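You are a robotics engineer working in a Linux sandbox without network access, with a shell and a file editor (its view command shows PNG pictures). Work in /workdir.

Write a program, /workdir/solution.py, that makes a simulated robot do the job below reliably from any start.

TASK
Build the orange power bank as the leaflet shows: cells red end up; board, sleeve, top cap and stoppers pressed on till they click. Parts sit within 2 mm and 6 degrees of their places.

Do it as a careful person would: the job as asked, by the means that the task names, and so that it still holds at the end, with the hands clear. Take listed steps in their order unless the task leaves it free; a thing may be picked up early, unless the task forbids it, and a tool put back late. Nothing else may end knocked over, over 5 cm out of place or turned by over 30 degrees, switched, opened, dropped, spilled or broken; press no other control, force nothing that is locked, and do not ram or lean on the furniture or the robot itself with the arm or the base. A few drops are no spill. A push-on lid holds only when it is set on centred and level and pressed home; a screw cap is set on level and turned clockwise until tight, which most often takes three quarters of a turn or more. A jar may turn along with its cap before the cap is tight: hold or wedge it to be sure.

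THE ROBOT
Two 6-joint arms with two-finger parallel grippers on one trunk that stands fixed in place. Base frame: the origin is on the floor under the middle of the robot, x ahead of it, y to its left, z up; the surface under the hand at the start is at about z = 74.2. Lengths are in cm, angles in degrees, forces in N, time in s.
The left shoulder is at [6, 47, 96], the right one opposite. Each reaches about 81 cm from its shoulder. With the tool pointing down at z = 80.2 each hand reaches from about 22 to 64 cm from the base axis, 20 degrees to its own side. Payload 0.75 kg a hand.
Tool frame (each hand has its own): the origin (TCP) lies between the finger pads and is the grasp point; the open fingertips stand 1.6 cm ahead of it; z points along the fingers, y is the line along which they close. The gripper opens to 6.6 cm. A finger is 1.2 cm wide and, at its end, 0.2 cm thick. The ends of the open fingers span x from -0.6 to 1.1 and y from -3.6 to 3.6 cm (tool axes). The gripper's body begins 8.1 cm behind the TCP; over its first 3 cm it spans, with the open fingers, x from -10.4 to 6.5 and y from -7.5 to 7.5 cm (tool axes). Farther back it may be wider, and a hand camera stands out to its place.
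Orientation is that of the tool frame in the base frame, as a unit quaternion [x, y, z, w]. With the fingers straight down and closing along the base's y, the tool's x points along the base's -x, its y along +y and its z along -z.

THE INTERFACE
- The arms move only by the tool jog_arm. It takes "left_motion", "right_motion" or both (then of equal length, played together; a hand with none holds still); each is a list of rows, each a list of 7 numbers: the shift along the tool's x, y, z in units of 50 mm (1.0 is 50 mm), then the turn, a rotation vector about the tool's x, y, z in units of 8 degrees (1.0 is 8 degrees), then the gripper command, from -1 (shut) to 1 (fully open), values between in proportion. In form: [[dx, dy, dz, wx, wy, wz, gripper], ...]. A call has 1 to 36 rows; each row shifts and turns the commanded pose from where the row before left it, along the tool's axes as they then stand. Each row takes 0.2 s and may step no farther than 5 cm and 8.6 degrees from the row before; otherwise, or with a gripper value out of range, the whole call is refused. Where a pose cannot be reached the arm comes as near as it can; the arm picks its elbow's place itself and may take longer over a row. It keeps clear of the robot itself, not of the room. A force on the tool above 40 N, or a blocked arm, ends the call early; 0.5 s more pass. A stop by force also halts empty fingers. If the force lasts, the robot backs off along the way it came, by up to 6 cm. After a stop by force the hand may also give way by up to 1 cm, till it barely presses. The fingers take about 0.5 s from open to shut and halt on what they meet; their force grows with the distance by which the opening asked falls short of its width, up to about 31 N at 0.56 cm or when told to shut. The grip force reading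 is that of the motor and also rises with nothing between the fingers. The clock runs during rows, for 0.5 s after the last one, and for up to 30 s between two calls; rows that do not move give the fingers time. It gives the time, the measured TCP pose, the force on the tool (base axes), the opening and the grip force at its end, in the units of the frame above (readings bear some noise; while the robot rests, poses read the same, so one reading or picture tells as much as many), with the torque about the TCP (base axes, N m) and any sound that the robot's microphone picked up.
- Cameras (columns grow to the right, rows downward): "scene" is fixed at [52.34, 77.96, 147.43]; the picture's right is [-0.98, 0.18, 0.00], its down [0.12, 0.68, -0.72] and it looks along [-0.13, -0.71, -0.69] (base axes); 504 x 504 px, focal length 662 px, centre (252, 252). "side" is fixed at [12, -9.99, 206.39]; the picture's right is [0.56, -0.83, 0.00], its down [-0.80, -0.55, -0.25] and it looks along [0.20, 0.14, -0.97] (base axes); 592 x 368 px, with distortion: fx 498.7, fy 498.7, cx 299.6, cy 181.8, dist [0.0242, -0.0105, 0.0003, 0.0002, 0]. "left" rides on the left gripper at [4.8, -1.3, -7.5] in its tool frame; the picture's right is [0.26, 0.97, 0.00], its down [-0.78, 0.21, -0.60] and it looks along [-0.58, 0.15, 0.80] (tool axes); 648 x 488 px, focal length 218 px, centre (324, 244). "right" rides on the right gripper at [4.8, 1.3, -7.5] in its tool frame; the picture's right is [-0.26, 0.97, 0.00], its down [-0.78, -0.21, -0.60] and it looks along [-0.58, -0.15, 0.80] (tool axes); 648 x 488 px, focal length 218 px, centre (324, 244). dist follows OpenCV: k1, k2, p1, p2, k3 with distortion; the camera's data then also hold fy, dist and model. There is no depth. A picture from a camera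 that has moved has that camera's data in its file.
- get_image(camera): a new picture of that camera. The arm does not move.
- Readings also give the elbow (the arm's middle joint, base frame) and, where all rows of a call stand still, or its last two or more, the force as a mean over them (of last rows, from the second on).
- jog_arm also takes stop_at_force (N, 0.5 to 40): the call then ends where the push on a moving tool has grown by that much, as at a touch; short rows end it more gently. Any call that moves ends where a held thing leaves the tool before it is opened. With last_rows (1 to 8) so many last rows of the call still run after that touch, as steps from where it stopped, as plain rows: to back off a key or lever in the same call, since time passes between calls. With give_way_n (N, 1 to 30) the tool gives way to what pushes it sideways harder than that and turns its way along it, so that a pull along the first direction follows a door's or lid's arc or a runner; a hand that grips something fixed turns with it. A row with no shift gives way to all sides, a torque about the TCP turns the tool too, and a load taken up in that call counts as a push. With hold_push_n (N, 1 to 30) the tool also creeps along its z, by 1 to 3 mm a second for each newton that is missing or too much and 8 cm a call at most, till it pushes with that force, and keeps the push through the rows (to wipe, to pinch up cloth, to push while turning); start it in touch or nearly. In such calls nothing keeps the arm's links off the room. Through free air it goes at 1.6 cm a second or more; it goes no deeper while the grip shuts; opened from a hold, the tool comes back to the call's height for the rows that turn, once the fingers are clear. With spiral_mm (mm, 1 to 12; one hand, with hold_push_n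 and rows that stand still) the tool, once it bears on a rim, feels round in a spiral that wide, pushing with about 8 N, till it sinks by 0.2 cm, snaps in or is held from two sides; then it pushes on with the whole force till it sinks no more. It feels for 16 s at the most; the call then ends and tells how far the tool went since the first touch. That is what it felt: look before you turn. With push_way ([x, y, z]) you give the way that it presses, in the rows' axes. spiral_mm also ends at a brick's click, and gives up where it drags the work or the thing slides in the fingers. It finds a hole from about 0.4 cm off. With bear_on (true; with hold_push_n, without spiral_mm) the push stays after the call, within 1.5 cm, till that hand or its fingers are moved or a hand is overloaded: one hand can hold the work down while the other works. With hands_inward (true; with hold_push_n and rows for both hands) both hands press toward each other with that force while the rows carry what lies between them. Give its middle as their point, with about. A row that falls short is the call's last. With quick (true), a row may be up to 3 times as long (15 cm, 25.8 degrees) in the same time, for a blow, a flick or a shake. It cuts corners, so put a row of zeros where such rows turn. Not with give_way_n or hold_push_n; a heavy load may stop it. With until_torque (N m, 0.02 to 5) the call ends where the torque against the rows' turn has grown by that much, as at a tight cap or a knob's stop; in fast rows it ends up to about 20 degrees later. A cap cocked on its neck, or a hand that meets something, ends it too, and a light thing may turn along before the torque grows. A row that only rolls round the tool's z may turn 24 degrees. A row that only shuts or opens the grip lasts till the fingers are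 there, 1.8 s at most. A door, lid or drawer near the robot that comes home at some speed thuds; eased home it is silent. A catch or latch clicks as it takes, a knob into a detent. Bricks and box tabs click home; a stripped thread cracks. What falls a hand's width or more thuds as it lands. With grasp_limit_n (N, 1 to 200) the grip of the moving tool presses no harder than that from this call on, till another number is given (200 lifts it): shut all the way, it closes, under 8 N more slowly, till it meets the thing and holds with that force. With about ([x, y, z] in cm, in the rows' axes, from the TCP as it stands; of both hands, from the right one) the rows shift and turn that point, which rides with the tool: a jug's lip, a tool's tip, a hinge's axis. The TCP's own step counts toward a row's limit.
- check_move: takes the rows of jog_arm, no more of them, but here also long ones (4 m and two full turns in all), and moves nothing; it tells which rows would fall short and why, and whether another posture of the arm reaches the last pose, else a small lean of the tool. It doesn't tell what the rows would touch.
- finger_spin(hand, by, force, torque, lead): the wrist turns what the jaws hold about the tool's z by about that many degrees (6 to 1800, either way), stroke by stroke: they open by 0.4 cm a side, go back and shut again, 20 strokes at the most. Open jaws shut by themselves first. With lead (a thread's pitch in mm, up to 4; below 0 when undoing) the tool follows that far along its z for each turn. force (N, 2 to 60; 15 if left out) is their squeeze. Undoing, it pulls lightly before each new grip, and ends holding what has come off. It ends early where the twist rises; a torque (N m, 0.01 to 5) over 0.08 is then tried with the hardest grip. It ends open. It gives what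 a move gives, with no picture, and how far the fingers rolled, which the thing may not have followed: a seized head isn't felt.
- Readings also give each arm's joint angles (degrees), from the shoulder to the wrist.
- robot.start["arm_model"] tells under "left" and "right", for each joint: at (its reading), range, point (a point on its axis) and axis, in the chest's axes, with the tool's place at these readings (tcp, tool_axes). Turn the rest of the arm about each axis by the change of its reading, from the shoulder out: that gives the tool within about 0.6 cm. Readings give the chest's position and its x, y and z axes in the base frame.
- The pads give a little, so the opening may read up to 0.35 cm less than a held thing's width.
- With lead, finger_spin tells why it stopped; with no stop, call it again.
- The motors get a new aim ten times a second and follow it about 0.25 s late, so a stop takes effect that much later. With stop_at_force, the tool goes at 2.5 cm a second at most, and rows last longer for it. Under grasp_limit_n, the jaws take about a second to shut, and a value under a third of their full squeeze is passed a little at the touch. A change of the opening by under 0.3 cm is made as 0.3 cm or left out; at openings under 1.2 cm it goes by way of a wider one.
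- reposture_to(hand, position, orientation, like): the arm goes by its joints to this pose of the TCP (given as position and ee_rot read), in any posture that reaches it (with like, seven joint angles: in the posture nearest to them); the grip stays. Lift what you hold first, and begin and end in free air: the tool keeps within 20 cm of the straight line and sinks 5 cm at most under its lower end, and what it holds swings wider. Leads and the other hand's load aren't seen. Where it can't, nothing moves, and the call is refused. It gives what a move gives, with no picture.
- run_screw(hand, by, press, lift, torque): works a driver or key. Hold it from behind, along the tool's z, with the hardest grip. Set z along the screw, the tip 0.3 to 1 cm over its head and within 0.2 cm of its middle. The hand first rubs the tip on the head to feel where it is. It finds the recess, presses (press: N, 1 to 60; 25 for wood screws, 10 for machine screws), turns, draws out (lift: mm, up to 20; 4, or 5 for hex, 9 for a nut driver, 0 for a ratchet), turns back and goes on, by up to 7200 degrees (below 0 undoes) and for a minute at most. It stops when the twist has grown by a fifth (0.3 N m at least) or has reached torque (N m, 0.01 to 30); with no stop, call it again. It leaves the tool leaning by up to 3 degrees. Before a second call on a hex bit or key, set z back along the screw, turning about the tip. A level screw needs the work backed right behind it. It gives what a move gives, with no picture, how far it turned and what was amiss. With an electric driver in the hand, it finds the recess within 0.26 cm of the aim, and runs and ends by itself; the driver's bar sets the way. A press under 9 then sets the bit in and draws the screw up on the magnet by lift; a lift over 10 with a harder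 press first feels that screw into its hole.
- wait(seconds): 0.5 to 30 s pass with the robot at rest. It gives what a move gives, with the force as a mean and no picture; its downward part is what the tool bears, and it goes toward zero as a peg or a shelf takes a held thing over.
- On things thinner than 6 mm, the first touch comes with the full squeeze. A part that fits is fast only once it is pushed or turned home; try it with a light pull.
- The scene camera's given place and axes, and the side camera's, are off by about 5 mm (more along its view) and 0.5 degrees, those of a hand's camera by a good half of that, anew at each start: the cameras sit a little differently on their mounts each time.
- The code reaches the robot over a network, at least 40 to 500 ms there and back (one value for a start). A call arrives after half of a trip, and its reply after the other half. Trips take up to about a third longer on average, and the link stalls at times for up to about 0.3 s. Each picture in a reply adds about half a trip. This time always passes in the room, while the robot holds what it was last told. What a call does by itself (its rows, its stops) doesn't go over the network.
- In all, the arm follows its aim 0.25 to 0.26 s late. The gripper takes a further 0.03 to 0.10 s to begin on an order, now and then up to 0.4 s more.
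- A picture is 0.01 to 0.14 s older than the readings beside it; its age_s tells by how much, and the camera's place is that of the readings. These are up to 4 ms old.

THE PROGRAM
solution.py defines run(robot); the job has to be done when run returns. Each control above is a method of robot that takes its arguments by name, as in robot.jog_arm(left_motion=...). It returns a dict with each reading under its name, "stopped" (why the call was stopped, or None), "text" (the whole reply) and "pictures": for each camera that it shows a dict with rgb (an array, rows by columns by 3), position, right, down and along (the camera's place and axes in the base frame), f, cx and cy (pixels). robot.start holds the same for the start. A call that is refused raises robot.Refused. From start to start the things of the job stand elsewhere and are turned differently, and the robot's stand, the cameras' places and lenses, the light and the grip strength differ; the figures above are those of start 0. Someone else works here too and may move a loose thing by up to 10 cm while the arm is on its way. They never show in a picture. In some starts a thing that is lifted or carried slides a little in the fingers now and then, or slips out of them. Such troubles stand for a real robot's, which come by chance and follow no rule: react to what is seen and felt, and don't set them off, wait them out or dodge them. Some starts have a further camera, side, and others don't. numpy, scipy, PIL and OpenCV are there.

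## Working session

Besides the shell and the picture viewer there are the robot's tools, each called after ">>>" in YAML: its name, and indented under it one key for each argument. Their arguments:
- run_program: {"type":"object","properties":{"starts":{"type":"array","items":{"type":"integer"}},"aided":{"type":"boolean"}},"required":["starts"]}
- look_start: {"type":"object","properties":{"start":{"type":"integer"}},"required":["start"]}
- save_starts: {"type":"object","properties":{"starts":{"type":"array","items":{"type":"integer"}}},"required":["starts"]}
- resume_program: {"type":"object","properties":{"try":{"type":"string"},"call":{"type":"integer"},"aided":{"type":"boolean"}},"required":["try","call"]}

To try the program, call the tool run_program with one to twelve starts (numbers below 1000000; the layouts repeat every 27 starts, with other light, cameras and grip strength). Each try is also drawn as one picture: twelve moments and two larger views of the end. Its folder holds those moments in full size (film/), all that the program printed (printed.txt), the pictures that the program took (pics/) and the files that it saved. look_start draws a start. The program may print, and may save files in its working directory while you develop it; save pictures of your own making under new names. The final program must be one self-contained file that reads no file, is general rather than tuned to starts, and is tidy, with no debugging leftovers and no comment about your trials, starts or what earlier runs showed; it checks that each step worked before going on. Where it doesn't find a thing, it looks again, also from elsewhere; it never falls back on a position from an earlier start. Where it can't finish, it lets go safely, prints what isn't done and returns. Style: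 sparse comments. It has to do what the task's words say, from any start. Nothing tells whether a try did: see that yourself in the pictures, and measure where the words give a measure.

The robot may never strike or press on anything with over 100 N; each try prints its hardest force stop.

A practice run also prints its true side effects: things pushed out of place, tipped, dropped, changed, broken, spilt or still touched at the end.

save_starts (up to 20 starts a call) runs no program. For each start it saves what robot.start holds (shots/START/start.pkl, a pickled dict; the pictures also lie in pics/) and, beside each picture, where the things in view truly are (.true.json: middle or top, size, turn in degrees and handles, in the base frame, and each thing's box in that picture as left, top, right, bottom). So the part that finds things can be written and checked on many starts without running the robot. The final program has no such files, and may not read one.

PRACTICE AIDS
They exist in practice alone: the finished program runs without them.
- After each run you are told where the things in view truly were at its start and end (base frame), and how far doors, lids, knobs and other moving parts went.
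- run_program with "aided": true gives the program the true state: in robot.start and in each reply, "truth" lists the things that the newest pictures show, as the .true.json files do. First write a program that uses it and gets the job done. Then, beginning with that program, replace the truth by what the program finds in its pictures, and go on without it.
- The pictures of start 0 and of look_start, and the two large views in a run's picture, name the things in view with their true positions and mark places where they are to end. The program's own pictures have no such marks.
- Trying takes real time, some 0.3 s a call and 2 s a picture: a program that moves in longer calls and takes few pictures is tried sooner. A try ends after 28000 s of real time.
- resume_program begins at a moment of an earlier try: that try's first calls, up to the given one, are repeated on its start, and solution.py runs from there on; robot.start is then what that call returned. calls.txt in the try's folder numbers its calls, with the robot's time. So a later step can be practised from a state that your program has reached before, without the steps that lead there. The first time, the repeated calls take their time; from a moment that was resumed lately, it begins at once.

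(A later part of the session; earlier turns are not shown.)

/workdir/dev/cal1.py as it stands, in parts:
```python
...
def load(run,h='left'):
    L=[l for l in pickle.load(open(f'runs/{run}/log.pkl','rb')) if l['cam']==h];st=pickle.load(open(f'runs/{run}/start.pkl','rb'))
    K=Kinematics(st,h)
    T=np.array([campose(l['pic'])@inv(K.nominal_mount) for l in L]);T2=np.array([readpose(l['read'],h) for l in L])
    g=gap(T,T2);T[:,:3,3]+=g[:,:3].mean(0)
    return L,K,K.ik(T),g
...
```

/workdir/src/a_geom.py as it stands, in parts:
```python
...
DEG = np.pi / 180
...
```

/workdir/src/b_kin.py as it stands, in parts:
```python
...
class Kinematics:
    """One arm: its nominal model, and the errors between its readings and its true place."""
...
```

View /workdir/start0/pics/000_scene.png

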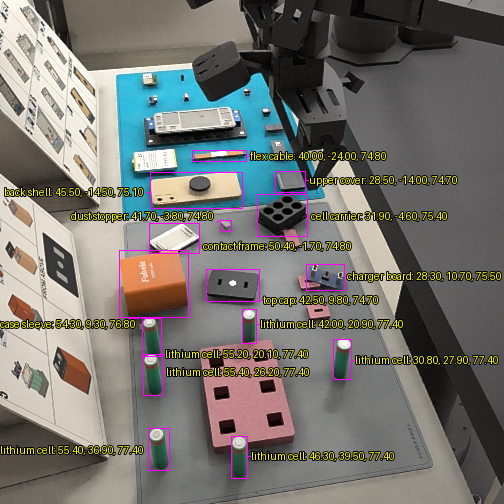

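```bash
cd /workdir; cat dev/sfm.py dev/cal1.py dev/vis.py dev/t1.py mont.py; cat solution.py; ls runs/006_start0 runs/005_start0 | head -60
```

```text
import os; os.environ['OPENBLAS_NUM_THREADS']='1'
import sys; sys.path.insert(0,'/workdir/dev'); sys.path.insert(0,'/workdir')
from kin0 import *
import cv2, scipy.sparse as sp, scipy.sparse.linalg as spl
from mont import *
F=218.4
def camof(pic): 
    U,_,V=np.linalg.svd(np.array([pic['right'],pic['down'],pic['along']]).T); return np.array(pic['position'],float),U@V
K=np.array([[F,0,323.5],[0,F,243.5],[0,0,1]])
POLY=[np.array([[0,175],[110,192],[256,174],[258,200],[170,370],[140,420],[100,430],[60,488],[0,488]]),np.array([[394,209],[382,235],[420,440],[460,460],[470,488],[648,488],[648,290],[560,275],[500,270]])]
MASK=np.full((488,648),255,np.uint8)
for P in POLY: cv2.fillPoly(MASK,[P],0)
MASK=cv2.erode(MASK,np.ones((5,5)),borderValue=0)
def rectH(p,C,z,s,x0,y0):
    # ortho pixel (u,v)-> x=x0+u*s, y=y0-v*s
    A=np.array([[s,0,x0-p[0]],[0,-s,y0-p[1]],[0,0,z-p[2]]])
    return K@C.T@A
def feats(pic,mask=MASK):
    p,C=camof(pic);g=cv2.cvtColor(pic['rgb'],cv2.COLOR_RGB2GRAY)
    h=p[2]-75;s=h/260;n=900
    x0,y0=p[0]-n/2*s,p[1]+n/2*s
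    Hm=rectH(p,C,75,s,x0,y0)
    o=cv2.warpPerspective(g,Hm,(n,n),flags=cv2.INTER_LINEAR|cv2.WARP_INVERSE_MAP,borderMode=cv2.BORDER_REPLICATE)
    m=cv2.warpPerspective(mask,Hm,(n,n),flags=cv2.INTER_NEAREST|cv2.WARP_INVERSE_MAP)
    u,v=np.meshgrid(np.arange(n),np.arange(n));m[(Hm[2,0]*u+Hm[2,1]*v+Hm[2,2])<1]=0
    m=cv2.erode(m,np.ones((7,7)))
    sift=cv2.SIFT_create(1500,contrastThreshold=0.012,enable_precise_upscale=True)
    kp=sift.detect(o,m)
    seen=set();k2=[]
    for k in kp:
        key=(round(k.pt[0],1),round(k.pt[1],1))
        if key in seen or k.size>20: continue
        seen.add(key);k.angle=0;k2.append(k)
    kp,d=sift.compute(o,k2)
    if not len(kp): return np.zeros((0,2)),np.zeros((0,2)),np.zeros((0,128),np.float32),np.zeros(0)
    uv=np.array([k.pt for k in kp]);w=np.c_[uv,np.ones(len(uv))]@Hm.T
    d=np.sqrt(d/d.sum(1,keepdims=True))
    return w[:,:2]/w[:,2:],np.c_[x0+uv[:,0]*s,y0-uv[:,1]*s],d,np.array([k.size for k in kp])*s
def match(fa,fb,ca,cb):
    if len(fa[0])<8 or len(fb[0])<8: return []
    S=fa[2]@fb[2].T
    Dm=np.linalg.norm(fa[1][:,None]-fb[1][None],axis=2)
    S[Dm>9]=0
    S[np.abs(np.log(fa[3][:,None]/fb[3][None]))>0.4]=0
    j=S.argmax(1);i=np.arange(len(j));b=S[i,j];S2=S.copy();S2[i,j]=0
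    ok=(S.argmax(0)[j]==i)&(b>0.88)&((1-b)<0.64*(1-S2.max(1)))
    i,j=i[ok],j[ok]
    if len(i)<10: return []
    E,inl=cv2.findEssentialMat(fa[0][i],fb[0][j],K,cv2.RANSAC,0.99,1.0,200)
    if E is None: return []
    inl=inl.ravel()>0
    return list(zip(i[inl],j[inl])) if inl.sum()>=10 else []
def tracks(pics):
    fs=[feats(p) for p in pics];cams=[camof(p) for p in pics]
    par={}
    def find(a):
        while par.setdefault(a,a)!=a: par[a]=par[par[a]];a=par[a]
        return a
    mem={}
    PP=np.array([c[0]+c[1][:,2]*8 for c in cams]);DD=np.linalg.norm(PP[:,None]-PP[None],axis=2)
    prs=sorted({(min(a,b),max(a,b)) for a in range(len(pics)) for b in np.argsort(DD[a])[1:28]},key=lambda t:DD[t])
    for a,b in prs:
        for i,j in match(fs[a],fs[b],cams[a],cams[b]):
            x,y=find((a,i)),find((b,j))
            if x==y: continue
            mx,my=mem.get(x,{a}),mem.get(y,{b})
            if mx&my: continue
            par[y]=x;mem[x]=mx|my
    T={}
    for k in list(par): T.setdefault(find(k),[]).append(k)
    T=[t for t in T.values() if len(t)>=3]
    ci=np.array([a for t in T for a,i in t]);pi=np.array([n for n,t in enumerate(T) for _ in t]);uv=np.array([fs[a][0][i] for t in T for a,i in t])
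    X=np.array([[*np.mean([fs[a][1][i] for a,i in t],0),75] for t in T])
    return ci,pi,uv,X
def skew(v):
    S=np.zeros(v.shape[:-1]+(3,3));S[...,0,1]=-v[...,2];S[...,0,2]=v[...,1];S[...,1,0]=v[...,2];S[...,1,2]=-v[...,0];S[...,2,0]=-v[...,1];S[...,2,1]=v[...,0];return S
def ba(P0,C0,ci,pi,uv,X,it=40):
    P=P0.copy();C=C0.copy();X=X.copy();n=len(P);m=len(X)
    for k in range(it):
        d=X[pi]-P[ci];x=np.einsum('nji,nj->ni',C[ci],d);x[:,2]=np.maximum(x[:,2],1)
        r=F*x[:,:2]/x[:,2:]+[323.5,243.5]-uv
        Jp=np.zeros((len(r),2,3));Jp[:,0,0]=Jp[:,1,1]=F/x[:,2];Jp[:,:,2]=-F*x[:,:2]/x[:,2:]**2
        JX=Jp@C[ci].transpose(0,2,1);JC=np.concatenate([-JX,JX@skew(d)],2)
        c=max(0.5,20*0.75**k);e=np.linalg.norm(r,axis=1);w=1/np.sqrt(1+(e/c)**2)
        rows=np.arange(2*len(r)).reshape(-1,2,1)
        J=sp.coo_matrix((np.r_[(JC*w[:,None,None]).ravel(),(JX*w[:,None,None]).ravel()],(np.r_[np.broadcast_to(rows,JC.shape).ravel(),np.broadcast_to(rows,JX.shape).ravel()],np.r_[np.broadcast_to(ci[:,None,None]*6+np.arange(6),JC.shape).ravel(),np.broadcast_to(6*n+pi[:,None,None]*3+np.arange(3),JX.shape).ravel()])),shape=(2*len(r),6*n+3*m)).tocsr()
        pw=np.r_[np.tile([0.3,0.3,0.3,5,5,5],n),np.tile([0,0,0.02],m)]**2
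        pr=np.r_[np.c_[P-P0,Rot.from_matrix(C@C0.transpose(0,2,1)).as_rotvec()].ravel(),(X-[0,0,75]).ravel()]
        Hh=J.T@J+sp.diags(pw+1e-3);g=J.T@(r*w[:,None]).ravel()+pw*pr
        Hh=Hh.tocsr();U=Hh[:6*n,:6*n].toarray();W=Hh[:6*n,6*n:];V=Hh[6*n:,6*n:].tobsr((3,3));Vi=sp.bsr_matrix((np.linalg.inv(V.data),V.indices,V.indptr)).tocsr()
        WV=W@Vi;a=-np.linalg.solve(U-(WV@W.T).toarray(),g[:6*n]-WV@g[6*n:]);dx=np.r_[a,-Vi@(g[6*n:]+W.T@a)]
        dc=dx[:6*n].reshape(n,6);P+=dc[:,:3];C=Rot.from_rotvec(dc[:,3:]).as_matrix()@C;X+=np.clip(dx[6*n:].reshape(m,3),-3,3)
    return P,C,X,e
if __name__=='__main__':
    run=sys.argv[1];h=sys.argv[2] if len(sys.argv)>2 else 'left'
    L=[l for l in pickle.load(open(f'runs/{run}/log.pkl','rb')) if l['cam']==h]
    t=time.time();ci,pi,uv,X=tracks([l['pic'] for l in L]);print(time.time()-t,len(X),len(ci),np.bincount(ci))
    cams=[camof(l['pic']) for l in L]
    P,C,X,e=ba(np.array([c[0] for c in cams]),np.array([c[1] for c in cams]),ci,pi,uv,X)
    print(time.time()-t,np.percentile(e,[25,50,75,90]))
    pickle.dump((P,C,X,ci,pi,uv,e),open(f'runs/{run}/ba_{h}.pkl','wb'))
import os; os.environ['OPENBLAS_NUM_THREADS']='1'
import sys; sys.path[:0]=['/workdir/src','/workdir/dev','/workdir']
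from b_kin import *
import pickle,time, scipy.sparse as sp
np.set_printoptions(precision=3,suppress=True,linewidth=170)
F=218.4
def campose(pic): return make_pose(pic['position'],Rotation.from_matrix(np.array([pic['right'],pic['down'],pic['along']]).T).as_matrix())
def readpose(r,h): return make_pose(r[h+'_position'],Rotation.from_quat(r[h+'_ee_rot']).as_matrix())
def load(run,h='left'):
    L=[l for l in pickle.load(open(f'runs/{run}/log.pkl','rb')) if l['cam']==h];st=pickle.load(open(f'runs/{run}/start.pkl','rb'))
    K=Kinematics(st,h)
    T=np.array([campose(l['pic'])@inv(K.nominal_mount) for l in L]);T2=np.array([readpose(l['read'],h) for l in L])
    g=gap(T,T2);T[:,:3,3]+=g[:,:3].mean(0)
    return L,K,K.ik(T),g
def kba(K,Q,ci,pi,uv,X,spread=ERROR_SPREAD,extra=0,it=25,c0=323.5):
    n=len(spread);x=np.zeros(n);X=X.copy();m=len(X)
    def cams(x):
        K.set_errors(x[:18]);T=K.true_pose(Q)
        if n>18:
            G=K.gravity(Q);T=K.fk(Q+K.slack(Q)+x[21:27]*np.tanh(G/0.03))
            return shift(*x[18:21])@T@K.mount
        return T@K.mount
    for k in range(it):
        C=cams(x);D=np.stack([gap(C,cams(x+np.eye(n)[i]*1e-5))/1e-5 for i in range(n)],-1)
        d=X[pi]-pos(C)[ci];R=C[ci,:3,:3];y=np.einsum('nji,nj->ni',R,d);y[:,2]=np.maximum(y[:,2],1)
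        r=F*y[:,:2]/y[:,2:]+[c0,c0-80]-uv
        Jp=np.zeros((len(r),2,3));Jp[:,0,0]=Jp[:,1,1]=F/y[:,2];Jp[:,:,2]=-F*y[:,:2]/y[:,2:]**2
        JX=Jp@R.transpose(0,2,1);JC=np.concatenate([-JX,np.cross(JX,d[:,None])],2)@D[ci]
        c=max(0.4,20*0.7**k);e=norm(r);w=1/(1+(e/c)**2)/c**2/4
        V=np.zeros((m,3,3));W=np.zeros((m,3,n));gx=np.zeros((m,3))
        np.add.at(V,pi,w[:,None,None]*JX.transpose(0,2,1)@JX);np.add.at(W,pi,w[:,None,None]*JX.transpose(0,2,1)@JC);np.add.at(gx,pi,w[:,None]*np.einsum('nij,ni->nj',JX,r))
        Vi=np.linalg.inv(V+np.eye(3)*1e-3)
        H=np.einsum('n,nij,nik->jk',w,JC,JC,optimize=True)-np.einsum('nij,nik->jk',W,Vi@W,optimize=True)+np.diag(spread**-2)
        g=np.einsum('n,nij,ni->j',w,JC,r)-np.einsum('nij,ni->j',Vi@W,gx)+x/spread**2
        dx=-np.linalg.solve(H,g);x+=dx;X-=np.clip(np.einsum('nij,nj->ni',Vi,gx+W@dx),-3,3)
    return x,X,e,np.sqrt(np.diag(np.linalg.inv(H))),cams(x)
if __name__=='__main__':
  for run in sys.argv[1:]:
    L,K,Q,g=load(run);print(run,g.mean(0),g.std(0))
    P,C,X,ci,pi,uv,e=pickle.load(open(f'runs/{run}/ba_left.pkl','rb'))
    for name,spread in (('base',ERROR_SPREAD),('more',np.r_[ERROR_SPREAD,.01,.01,.01,np.array([.01,.01,.01,.3,.3,.3])*DEG])):
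        x,X2,e,sd,C=kba(K,Q,ci,pi,uv,X,spread)
        print(name,np.percentile(e,[25,50,75]),'\n off',x[:6]/DEG,sd[:6]/DEG,'\n flex',x[6:12]/DEG,sd[6:12]/DEG,'\n mount',x[12:15],x[15:18]/DEG,sd[12:15],sd[15:18]/DEG,x[21:]/DEG)
        good=np.bincount(pi,e<0.6)>=6;Xg=X2[good];m=(Xg[:,0]>25)&(Xg[:,0]<58)&(Xg[:,1]>-30)&(Xg[:,1]<42)&(Xg[:,2]<78)&(Xg[:,2]>73);print(np.histogram(Xg[m,2],np.arange(73.5,77,.1))[0])
        if name=='base': pickle.dump((x,X2,good,C),open(f'runs/{run}/kba.pkl','wb'))
import os; os.environ['OPENBLAS_NUM_THREADS']='1'
import sys; sys.path[:0]=['/workdir/src','/workdir/dev','/workdir']
from e_vision import *
from mont import *
import pickle,time
np.set_printoptions(precision=2,suppress=True,linewidth=170)
def oldviews(run,cal):
    import meas
    L,C=meas.views(run,cal);K=Kinematics(pickle.load(open(f'runs/{cal}/start.pkl','rb')),'left');K.set_errors(pickle.load(open(f'runs/{cal}/kba.pkl','rb'))[0][:18])
    V=[]
    for l,c in zip(L,C):
        K.q=K.readings_for(c@inv(K.mount));K.opening=l['read']['left_opening'];V.append(View(K,l['pic']))
    return V,L
def draw(view,items,others=(),size=600,centre=None,r=None,gam=.7,text=''):
    im=(255*(view.rgb[...,::-1]/255.)**gam).astype(np.uint8)
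    if r is None:
        sh,T=items[0];px=view.project(apply(T,sh.samples[:,0]));centre=(px.max(0)+px.min(0))/2;r=min(np.ptp(px,axis=0).max()*.62+4,330)
    s=size/(2*r);M=np.array([[s,0,size/2-centre[0]*s],[0,s,size/2-centre[1]*s]])
    o=cv2.warpAffine(im,M,(size,size),flags=cv2.INTER_CUBIC)
    for sh,T in items:
        P,A,cue,_=edges_in_sight(sh,T,view,others)
        if len(P)<1: continue
        P=apply(T,P);n,off,pl=measure_edges(view,P,A@T[:3,:3].T,cue,2)
        for p,e,w in zip(view.project(P),off,pl):
            c=M@[*p,1];cv2.circle(o,(int(c[0]*8),int(c[1]*8)),12,(0,255,0) if w>0 and abs(e)<.7 else (0,255,255) if w>0 else (0,0,255),-1,cv2.LINE_AA,3)
    cv2.putText(o,text,(3,16),0,.55,(255,0,255),2)
    return o
def tr_pose(t,shape):
    yaw=t['yaw']*DEG;R=turn(2,yaw)@turn(0,t['tilt']*DEG)
    return make_pose(t['centre'],R[:3,:3])@shift(*-shape.middle)
NAMES={'cell carrier':CARRIER,'lithium cell':CELL,'contact frame':FRAME,'charger board':BOARD,'case sleeve':SLEEVE,'top cap':CAP,'dust stopper':STOPPER}
from vis import *
V,L=oldviews('005_start0','006_start0')
W,_=oldviews('006_start0','006_start0')
ims=[]
for v in V[9:12]:
    im=v.rgb[...,::-1].copy();im[cv2.morphologyEx(v.free,cv2.MORPH_GRADIENT,np.ones((2,2)))>0]=(0,0,255);ims.append(cv2.resize(im,(600,452)))
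truth=pickle.load(open('dev/truth.pkl','rb'))[0]
G=shift(6,47,0)@turn(2,.5*DEG)@shift(-6,-47,0)
out={}
for name,idx,k in (('top cap',[0,1],0),('cell carrier',[4,5],0),('contact frame',[7],0),('charger board',[2,3],0),('case sleeve',[1,8],0),('dust stopper',[0,6],0),('lithium cell',[9,0],5)):
    t=[t for t in truth if t['name']==name][k];sh=NAMES[name];T=G@tr_pose(t,sh)
    if sh is BOARD: T=G@placed(28.3,10.7,74.6,-25*DEG)@turn(1,-10*DEG)
    near=sorted(W,key=lambda v:norm(pos(v.pose)-pos(T))+100*(not v.shows(v.project(apply(T,sh.samples[:,0]))).mean()>.9))[:12]
    vs=[V[i] for i in idx]+near
    t0=time.time();f=fit(sh,T,vs,[.5,.5,.3,.1,.1,.1]);f=fit(sh,f.pose,vs,[.5,.5,.3,.1,.1,.1])
    print(name,gap(T,f.pose)[:3],gap(T,f.pose)[3:]/DEG,f.support,f.count,f.spread,time.time()-t0)
    ims+=[draw(v,[(sh,f.pose)]) for v in vs[:2 if sh not in(CAP,) else 1]];out[name]=(f.pose,vs)
mont(ims,'v/a.png',4,.8)
pickle.dump(out,open('dev/t1.pkl','wb'))
import sys, cv2, numpy as np
def mont(files,out,cols=3,scale=1.0,crop=None):
    ims=[]
    for f in files:
        im=cv2.imread(f) if isinstance(f,str) else f
        if im is None: continue
        if crop: im=im[crop[1]:crop[3],crop[0]:crop[2]]
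        im=cv2.resize(im,None,fx=scale,fy=scale,interpolation=cv2.INTER_CUBIC if scale>1 else cv2.INTER_AREA)
        if isinstance(f,str): cv2.putText(im,'/'.join(f.split('/')[-3:]).replace('/pics',''),(3,12),0,0.4,(0,255,255),1)
        ims.append(im)
    h=max(i.shape[0] for i in ims); w=max(i.shape[1] for i in ims)
    rows=(len(ims)+cols-1)//cols
    M=np.zeros((rows*h,cols*w,3),np.uint8)
    for k,i in enumerate(ims):
        M[(k//cols)*h:(k//cols)*h+i.shape[0],(k%cols)*w:(k%cols)*w+i.shape[1]]=i
    cv2.imwrite(out,M)
def crops(items,out,cols=3,size=600):
    ims=[]
    for f,cx,cy,r in items:
        im=cv2.imread(f) if isinstance(f,str) else f
        M=np.array([[size/(2*r),0,size/2-(cx)*size/(2*r)],[0,size/(2*r),size/2-(cy)*size/(2*r)]])
        ims.append(cv2.warpAffine(im,M,(size,size),flags=cv2.INTER_CUBIC))
    mont(ims,out,cols)
def plot(series,w=600,h=300,title='',pts=True):
    im=np.full((h,w,3),255,np.uint8)
    X=np.concatenate([np.asarray(s[0],float) for s in series]);Y=np.concatenate([np.asarray(s[1],float) for s in series])
    x0,x1,y0,y1=X.min(),X.max()+1e-9,Y.min(),Y.max()+1e-9
    f=lambda x,y:(int(45+(x-x0)/(x1-x0)*(w-55)),int(h-20-(y-y0)/(y1-y0)*(h-40)))
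    for t in np.linspace(0,1,5):
        y=y0+t*(y1-y0);cv2.line(im,f(x0,y),f(x1,y),(225,225,225));cv2.putText(im,'%.2f'%y,(0,f(x0,y)[1]+4),0,.38,(0,0,0))
        x=x0+t*(x1-x0);cv2.putText(im,'%.2f'%x,(f(x,y0)[0]-25,h-4),0,.38,(0,0,0))
    cols=[(200,0,0),(0,0,220),(0,150,0),(0,140,255),(150,0,150),(120,120,0)]
    for k,(x,y) in enumerate(series):
        P=[f(a,b) for a,b in zip(x,y)]
        cv2.polylines(im,[np.array(P)],False,cols[k%6],1,cv2.LINE_AA)
        if pts:
            for p in P: cv2.circle(im,p,2,cols[k%6],-1)
    cv2.putText(im,title,(60,12),0,.45,(0,0,0))
    return im
import sys; sys.path.insert(0,'/workdir/dev')
from raw import *
from c_arm import *
def run(robot):
    mode=int(os.getcwd().split('start')[-1])
    L=Arm(robot,'left');R=Arm(robot,'right')
    R.line(shift(20,-25,108)@DOWN,4)
    T=shift(34,26,86)@DOWN
    L.line(raised(T,4),3);L.line(T,1)
    o0=L.q+L.lag(L.q,np.zeros(6));log=[];e=np.eye(6)*DEG
    for j,amp,st in ((0,.6,.06),(3,1,.1),(4,.8,.08),(5,.8,.16),(2,1.2,.12),(1,1.4,.14)):
        n=round(amp/st)
        for k in list(range(0,n))+list(range(n,-n,-1))+list(range(-n,n//2))+[0]:
            o=o0+e[j]*k*st
            if mode==0: L.send(np.array([o+3*e[5],o]))
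            elif mode==13: L.send(np.array([o+4*e[5],o-3*e[5],o+2*e[5],o]))
            elif mode==8: L.send(np.array([o+.8*e[2]-.8*e[1],o]))
            else: L.send(o[None],rest=4)
            log.append((j,o,L.q,L.force,L.reply['left_ft_torque']))
    pickle.dump((log),open('log.pkl','wb'))
runs/005_start0:
calls.txt
film
film.png
log.pkl
pics
printed.txt
solution.py

runs/006_start0:
ba_left.pkl
calls.txt
film
film.png
fit.pkl
kba.pkl
log.pkl
pics
printed.txt
solution.py
start.pkl
true_left.pkl
```

```bash
cd /workdir; cat dev/raw.py; python3 - <<'E'
import pickle,numpy as np
T=pickle.load(open('dev/truth.pkl','rb'))
print(T[0][0])
names=['cell carrier','lithium cell','contact frame','charger board','case sleeve','top cap','dust stopper']
for k in range(27):
    s=[]
    for t in T[k]:
        if t['name'] in names:
            c=np.array(t['centre']);l=np.hypot(c[0]-6,c[1]-47);r=np.hypot(c[0]-6,c[1]+47)
            if l>58 or l<22 or t['name']=='cell carrier': s.append('%s(%.0f,%.0f) L%.0f R%.0f'%(t['name'].split()[-1],c[0],c[1],l,r))
    print(k,'; '.join(s))
E
```

```text
import os; os.environ['OPENBLAS_NUM_THREADS']='1'
import sys; sys.path[:0]=['/workdir/src','/workdir/dev','/workdir']
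from b_kin import *
import pickle,time
np.set_printoptions(precision=2,suppress=True,linewidth=170)
def readpose(r,h): return make_pose(r[h+'_position'],Rotation.from_quat(r[h+'_ee_rot']).as_matrix())
UNITS=np.array([5,5,5,8*DEG,8*DEG,8*DEG])
class Raw:
    def __init__(s,robot,h):
        s.robot=robot;s.h=h;s.K=Kinematics(robot.start,h);s.aim=readpose(robot.start,h);s.g=1.;s.log=[];s.take(robot.start,'start')
    def take(s,r,tag,**kw):
        s.r=r;s.T=readpose(r,s.h);s.q=np.array(r[s.h+'_joint angles'])[JOINTS]*DEG
        s.log.append(dict(tag=tag,aim=s.aim,r={k:v for k,v in r.items() if k!='pictures'},real=time.time(),**kw))
    def rows(s,poses):
        out=[]
        for T in poses:
            row=np.round(untwist(inv(s.aim)@T)/UNITS,3);s.aim=s.aim@twist(row*UNITS);out.append([*map(float,row),s.g])
        return out
    def go(s,T,step=3,hold=0,tag='',g=None,**kw):
        if g is not None:s.g=g
        d=gap(s.aim,T);n=int(max(1,np.ceil(norm(d[:3])/step),np.ceil(norm(d[3:])/7/DEG)))
        P=blend(s.aim,T,np.arange(0,n+1)/n);rows=s.rows(P[1:])+[[0,0,0,0,0,0,s.g]]*hold
        for i in range(0,len(rows),36): r=s.robot.jog_arm(**{s.h+'_motion':rows[i:i+36]},**kw)
        s.take(r,tag,dq=s.K.ik(P[-1])-s.K.ik(P[-2]),n=n)
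    def repo(s,T):
        q=s.K.ik(T)/DEG
        r=s.robot.reposture_to(hand=s.h,position=pos(T).tolist(),orientation=Rotation.from_matrix(T[:3,:3]).as_quat().tolist(),like=np.insert(q,2,0).tolist())
        s.aim=T;s.take(r,'repo')
    def show(s,tag=''):
        print(tag,'t',s.r['t'],'aim',pos(s.aim),'at',pos(s.T),'lag',(s.K.ik(s.aim)-s.q)/DEG,'F',s.r[s.h+'_force'],s.r['stopped'],flush=True)
{'name': 'cell carrier', 'centre': [31.9, -4.6, 75.4], 'size': [7.4, 5.2, 2.4], 'yaw': 33.0, 'tilt': 0, 'foot_top_z': [74.2, 76.6], 'box': [94, 0, 177, 67]}
0 carrier(32,-5) L58 R50; frame(50,-2) L66 R63; sleeve(54,9) L61 R74; stopper(42,-4) L62 R56; stopper(56,16) L59 R81
1 carrier(39,14) L47 R69; cell(49,6) L60 R68; frame(44,-4) L63 R57; board(30,-6) L58 R48; sleeve(54,14) L58 R78; stopper(53,6) L63 R71
2 carrier(51,20) L52 R81; cell(62,25) L60 R91; board(62,17) L64 R85; sleeve(55,2) L67 R69
3 carrier(40,17) L45 R73; cell(57,17) L59 R82; sleeve(54,-2) L69 R66
4 carrier(54,-4) L70 R65; frame(35,-5) L59 R51; sleeve(58,19) L59 R84; stopper(43,1) L59 R61; stopper(59,8) L66 R76
5 carrier(56,-3) L70 R66; cell(48,-7) L69 R58; sleeve(56,16) L59 R81
6 carrier(46,17) L50 R76; cell(49,4) L61 R67; frame(42,2) L58 R61; board(43,-7) L65 R54; sleeve(57,3) L68 R72; stopper(58,14) L61 R80
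7 carrier(33,33) L30 R85; sleeve(44,-1) L61 R59; stopper(59,6) L67 R75
8 carrier(50,10) L58 R72; sleeve(53,-2) L68 R65; stopper(58,6) L66 R74
9 carrier(35,25) L36 R78; frame(52,7) L61 R71; board(52,-2) L68 R65; sleeve(40,-2) L60 R56; stopper(24,34) L22 R83
10 carrier(58,23) L57 R87; cell(52,7) L61 R72; frame(45,4) L58 R64
11 carrier(56,18) L57 R82; cell(63,23) L62 R90; sleeve(55,0) L68 R68
12 carrier(51,16) L55 R77; cell(63,22) L63 R89; frame(52,4) L63 R69; sleeve(61,6) L69 R76; stopper(38,-3) L59 R54; stopper(45,2) L59 R62
13 carrier(50,12) L56 R74; frame(42,-0) L59 R59; sleeve(58,-2) L72 R69; stopper(48,2) L62 R65
14 carrier(43,19) L46 R76; cell(57,12) L61 R78
15 carrier(33,9) L47 R62; cell(42,-3) L61 R57; sleeve(47,3) L60 R65
16 carrier(39,18) L44 R73; cell(46,-3) L64 R59; sleeve(55,-3) L70 R66
17 carrier(52,6) L62 R71; cell(57,-5) L73 R66; frame(33,-6) L59 R49
18 carrier(54,20) L55 R83; cell(45,0) L61 R61; cell(26,42) L21 R91; stopper(50,6) L60 R69
19 carrier(41,19) L45 R74; cell(58,22) L58 R86; frame(41,-5) L63 R55; sleeve(51,-1) L66 R64
20 carrier(38,17) L44 R72; board(43,-2) L61 R58; sleeve(51,7) L60 R70
21 carrier(47,6) L58 R67; cell(46,-6) L67 R57; frame(37,-3) L59 R54; board(57,4) L67 R72; stopper(59,-2) L72 R69
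22 carrier(46,7) L56 R67; frame(60,-4) L75 R69; board(56,17) L59 R81; sleeve(59,5) L68 R74; stopper(64,16) L66 R85; stopper(48,-6) L68 R59
23 carrier(42,18) L47 R74; cell(49,-6) L69 R59; board(55,-1) L68 R67; sleeve(55,8) L63 R74
24 carrier(50,23) L51 R83; cell(56,13) L61 R79; sleeve(50,3) L63 R67
25 carrier(44,10) L53 R68; board(42,-5) L63 R55; sleeve(55,15) L59 R79
26 carrier(48,1) L62 R64; cell(37,-3) L59 R53; board(56,-4) L71 R66; stopper(52,11) L58 R74
```

```bash
cd /workdir; python3 - <<'E'
import sys; sys.path[:0]=['src','dev']
from b_kin import *
import pickle
np.set_printoptions(precision=2,suppress=True,linewidth=170)
st=pickle.load(open('shots/0/start.pkl','rb'))
print(st.keys())
K=Kinematics(st,'left');print(K.limits/DEG,K.upper,K.fore,K.hand,K.crank/DEG,K.sense,K.shoulder)
print(st['text'][:1500])
for k,p in st['pictures'].items(): print(k,{a:b for a,b in p.items() if a!='rgb'})
print([ (k,pickle.load(open(f'shots/{k}/start.pkl','rb'))['pictures']['left']['f']) for k in range(0,27,3)])
print(np.array([pickle.load(open(f'shots/{k}/start.pkl','rb'))['left_position']+pickle.load(open(f'shots/{k}/start.pkl','rb'))['right_position'] for k in range(0,27,2)]))
E
cat runs/006_start0/solution.py; cat runs/013_start0/calls.txt | head -5
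```

```text
dict_keys(['stopped', 'text', 't', 'left_position', 'left_ee_rot', 'left_force', 'left_ft_torque', 'left_opening', 'left_gripper_force', 'left_joint angles', 'left_elbow', 'right_position', 'right_ee_rot', 'right_force', 'right_ft_torque', 'right_opening', 'right_gripper_force', 'right_joint angles', 'right_elbow', 'chest position', 'chest axes', 'pictures', 'arm_model'])
[[-175.  175.]
 [-104.   70.]
 [   2.  178.]
 [-175.  175.]
 [-105.  126.]
 [-175.  175.]] 30.584146219896347 30.001893273591918 19.972884118223888 11.21455462738616 -1.0 [ 6. 47. 96.]
t: 0.0
left_position: [36.18, 20.93, 104.82]
left_ee_rot: [0.001, 1.0, 0.006, -0.006]
left_force: [-0.6, 0.0, -0.1]
left_ft_torque: [0.03, -0.06, 0.0]
left_opening: 6.59
left_gripper_force: 0.1
left_joint angles: [40.9, 8.3, 0.0, 81.7, -0.1, 90.9, 40.7]
left_elbow: [13.79, 40.32, 124.8]
right_position: [34.62, -6.67, 101.8]
right_ee_rot: [-0.002, 1.0, -0.007, -0.004]
right_force: [-0.8, -0.2, -0.6]
right_ft_torque: [0.04, -0.05, 0.0]
right_opening: 6.59
right_gripper_force: 0.1
right_joint angles: [54.7, 29.4, 0.0, 55.8, 0.0, 95.9, 54.4]
right_elbow: [17.51, -30.8, 119.21]
chest position: [0.01, 0.0, 96.01]
chest axes: [[1.0, -0.0002, 0.0], [0.0002, 1.0, 0.0], [0.0, 0.0, 1.0]]
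scene {'position': array([ 52.34,  77.96, 147.43]), 'right': array([-0.98,  0.18,  0.  ]), 'down': array([ 0.12,  0.68, -0.72]), 'along': array([-0.13, -0.71, -0.69]), 'f': 662.1, 'cx': 252.0, 'cy': 252.0, 'age_s': 0.036}
right {'position': array([ 29.94,  -5.23, 109.25]), 'right': array([ 0.25,  0.97, -0.01]), 'down': array([ 0.78, -0.2 ,  0.59]), 'along': array([ 0.57, -0.16, -0.81]), 'f': 218.4, 'cx': 324.0, 'cy': 244.0, 'age_s': 0.031}
left {'position': array([ 31.46,  19.64, 112.26]), 'right': array([-0.25,  0.97,  0.02]), 'down': array([0.78, 0.19, 0.59]), 'along': array([ 0.57,  0.16, -0.81]), 'f': 218.4, 'cx': 324.0, 'cy': 244.0, 'age_s': 0.039}
side {'position': array([ 12.  ,  -9.99, 206.39]), 'right': array([ 0.56, -0.83,  0.  ]), 'down': array([-0.8 , -0.55, -0.25]), 'along': array([ 0.2 ,  0.14, -0.97]), 'f': 498.7, 'cx': 299.6, 'cy': 181.8, 'fy': 498.7, 'dist': array([ 0.02, -0.01,  0.  ,  0.  ,  0.  ]), 'model': 'radial', 'age_s': 0.039}
[(0, 218.4), (3, 218.4), (6, 218.4), (9, 218.4), (12, 218.4), (15, 218.4), (18, 218.4), (21, 218.4), (24, 218.4)]
[[ 36.18  20.93 104.82  34.62  -6.67 101.8 ]
 [ 34.05  36.92 107.6   35.2    0.08  95.37]
 [ 46.57  37.2   99.51  28.08  -6.34 105.88]
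 [ 34.66  23.32 105.29  28.43  -4.81 103.21]
 [ 34.75  27.78 100.21  28.46  -4.72 104.33]
 [ 35.23  22.29 100.08  28.04  -6.73 107.69]
 [ 34.74  30.67 107.92  28.35  -5.49 108.  ]
 [ 30.99  31.9  100.98  28.86   1.02 103.45]
 [ 42.74  29.   103.8   28.52  -4.29 108.48]
 [ 38.83  27.53 103.11  35.06  -3.46  95.55]
 [ 33.28  25.28 108.17  28.16  -6.43 108.18]
 [ 45.03  37.37 103.04  34.57  -6.74 100.51]
 [ 28.79  38.   103.95  35.17   0.27  95.42]
 [ 32.22  26.67 108.44  34.6   -6.39  98.25]]
import sys; sys.path.insert(0,'/workdir/dev')
from kin0 import *
def run(robot):
    L=H(robot,'left');Rr=H(robot,'right')
    A=Arm(robot.start,'left')
    Rr.go([20,-25,108],D)
    L.snap('scene');L.snap('side')
    rng=np.random.default_rng(1)
    q=jq(robot.start,'left');n=0
    while n<70:
        p=np.array([rng.uniform(26,52),rng.uniform(0,42),rng.uniform(86,98)])
        yaw=rng.uniform(-150,90)
        R=Ry(rng.uniform(-25,10))@Rx(rng.uniform(-20,12))@Rz(yaw)@D
        if np.linalg.norm(p-L.p)>20 and n or np.linalg.norm(R2rv(R@L.R.T))>1.6: continue
        qq=q;ok=True
        for t in np.linspace(0,1,8):
            qq,e=A.ik(L.p+(p-L.p)*t,rv2R(R2rv(R@L.R.T)*t)@L.R,qq)
            if e>0.01 or (qq<A.lim[:,0]+.1).any() or (qq>A.lim[:,1]-.1).any() or qq[2]<0.4 or abs(qq[4])<0.4: ok=False;break
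        if not ok: continue
        q=qq;n+=1
        L.go(p,R,hold=1);L.snap(tag='r')
        if n%7==0:
            for d in ([1,0,0],[-2,0,0],[1,1,0],[0,-2,0]):
                L.go(L.p+d,R,hold=1);L.snap(tag='s')
    L.save();pickle.dump(robot.start,open('start.pkl','wb'))
1 2.3 s jog_arm
2 4.6 s jog_arm
3 6.4 s jog_arm
4 7.7 s jog_arm
5 8.9 s jog_arm
```

```bash
cd /workdir; ls runs/005_start0/pics runs/004_start0/pics | head -70; cat dev/meas.py
```

```text
runs/004_start0/pics:
000_left.json
000_left.png
000_right.json
000_right.png
000_scene.json
000_scene.png
000_side.json
000_side.png
031_left.json
031_left.png
033_left.json
033_left.png

runs/005_start0/pics:
000_left.json
000_left.png
000_right.json
000_right.png
000_scene.json
000_scene.png
000_side.json
000_side.png
002_scene.json
002_scene.png
003_side.json
003_side.png
008_left.json
008_left.png
013_left.json
013_left.png
018_left.json
018_left.png
023_left.json
023_left.png
028_left.json
028_left.png
033_left.json
033_left.png
039_left.json
039_left.png
044_left.json
044_left.png
049_left.json
049_left.png
053_left.json
053_left.png
056_left.json
056_left.png
058_left.json
058_left.png
059_scene.json
059_scene.png
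061_left.json
061_left.png
063_left.json
063_left.png
066_left.json
066_left.png
067_scene.json
067_scene.png
from cal1 import *
from mont import *
def views(run,cal):
    L=[l for l in pickle.load(open(f'runs/{run}/log.pkl','rb')) if l['cam']=='left']
    st=pickle.load(open(f'runs/{cal}/start.pkl','rb'));K=Kinematics(st,'left')
    T=np.array([campose(l['pic'])@inv(K.nominal_mount) for l in L]);T2=np.array([readpose(l['read'],'left') for l in L])
    g=gap(T,T2);T[:,:3,3]+=g[:,:3].mean(0)
    K.set_errors(pickle.load(open(f'runs/{cal}/kba.pkl','rb'))[0][:18])
    C=K.true_pose(K.ik(T))@K.mount
    return L,C
KK=np.array([[F,0,323.5],[0,F,243.5],[0,0,1]])
def rect(l,C,P,w=5,h=4,s=0.0125,gam=1,gridl=True):
    A=inv(C)@P;Hm=KK@A[:3,[0,1,3]]@np.array([[s,0,-w],[0,-s,h],[0,0,1]])
    o=cv2.warpPerspective(l['pic']['rgb'][...,::-1],Hm,(int(2*w/s),int(2*h/s)),flags=cv2.INTER_CUBIC|cv2.WARP_INVERSE_MAP)
    o=(255*(o/255.)**gam).astype(np.uint8)
    if gridl:
      for x in np.arange(-int(w),int(w)+.1,0.5):
        for y in np.arange(-int(h),int(h)+.1,0.5):
            cv2.circle(o,(int(round((x+w)/s)),int(round((h-y)/s))),2 if x==0 or y==0 else 1,(0,0,255) if x%1==0 and y%1==0 else (0,255,255),-1)
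    return o
if __name__=='__main__':
    L,C=views('005_start0','006_start0')
    ims=[rect(L[i],C[i],placed(42.5,9.8,75.2,162*DEG),4.5,3.2,gam=.6) for i in (0,1)]
    ims+=[rect(L[i],C[i],placed(31.9,-4.6,76.6,33*DEG),4.5,3.2,gam=.45) for i in (4,5)]
    ims+=[rect(L[7],C[7],placed(50.4,-1.7,z,-148*DEG),4.5,3.2,gam=2) for z in (74.8,75.4)]
    mont(ims,'v/a.png',2)
```

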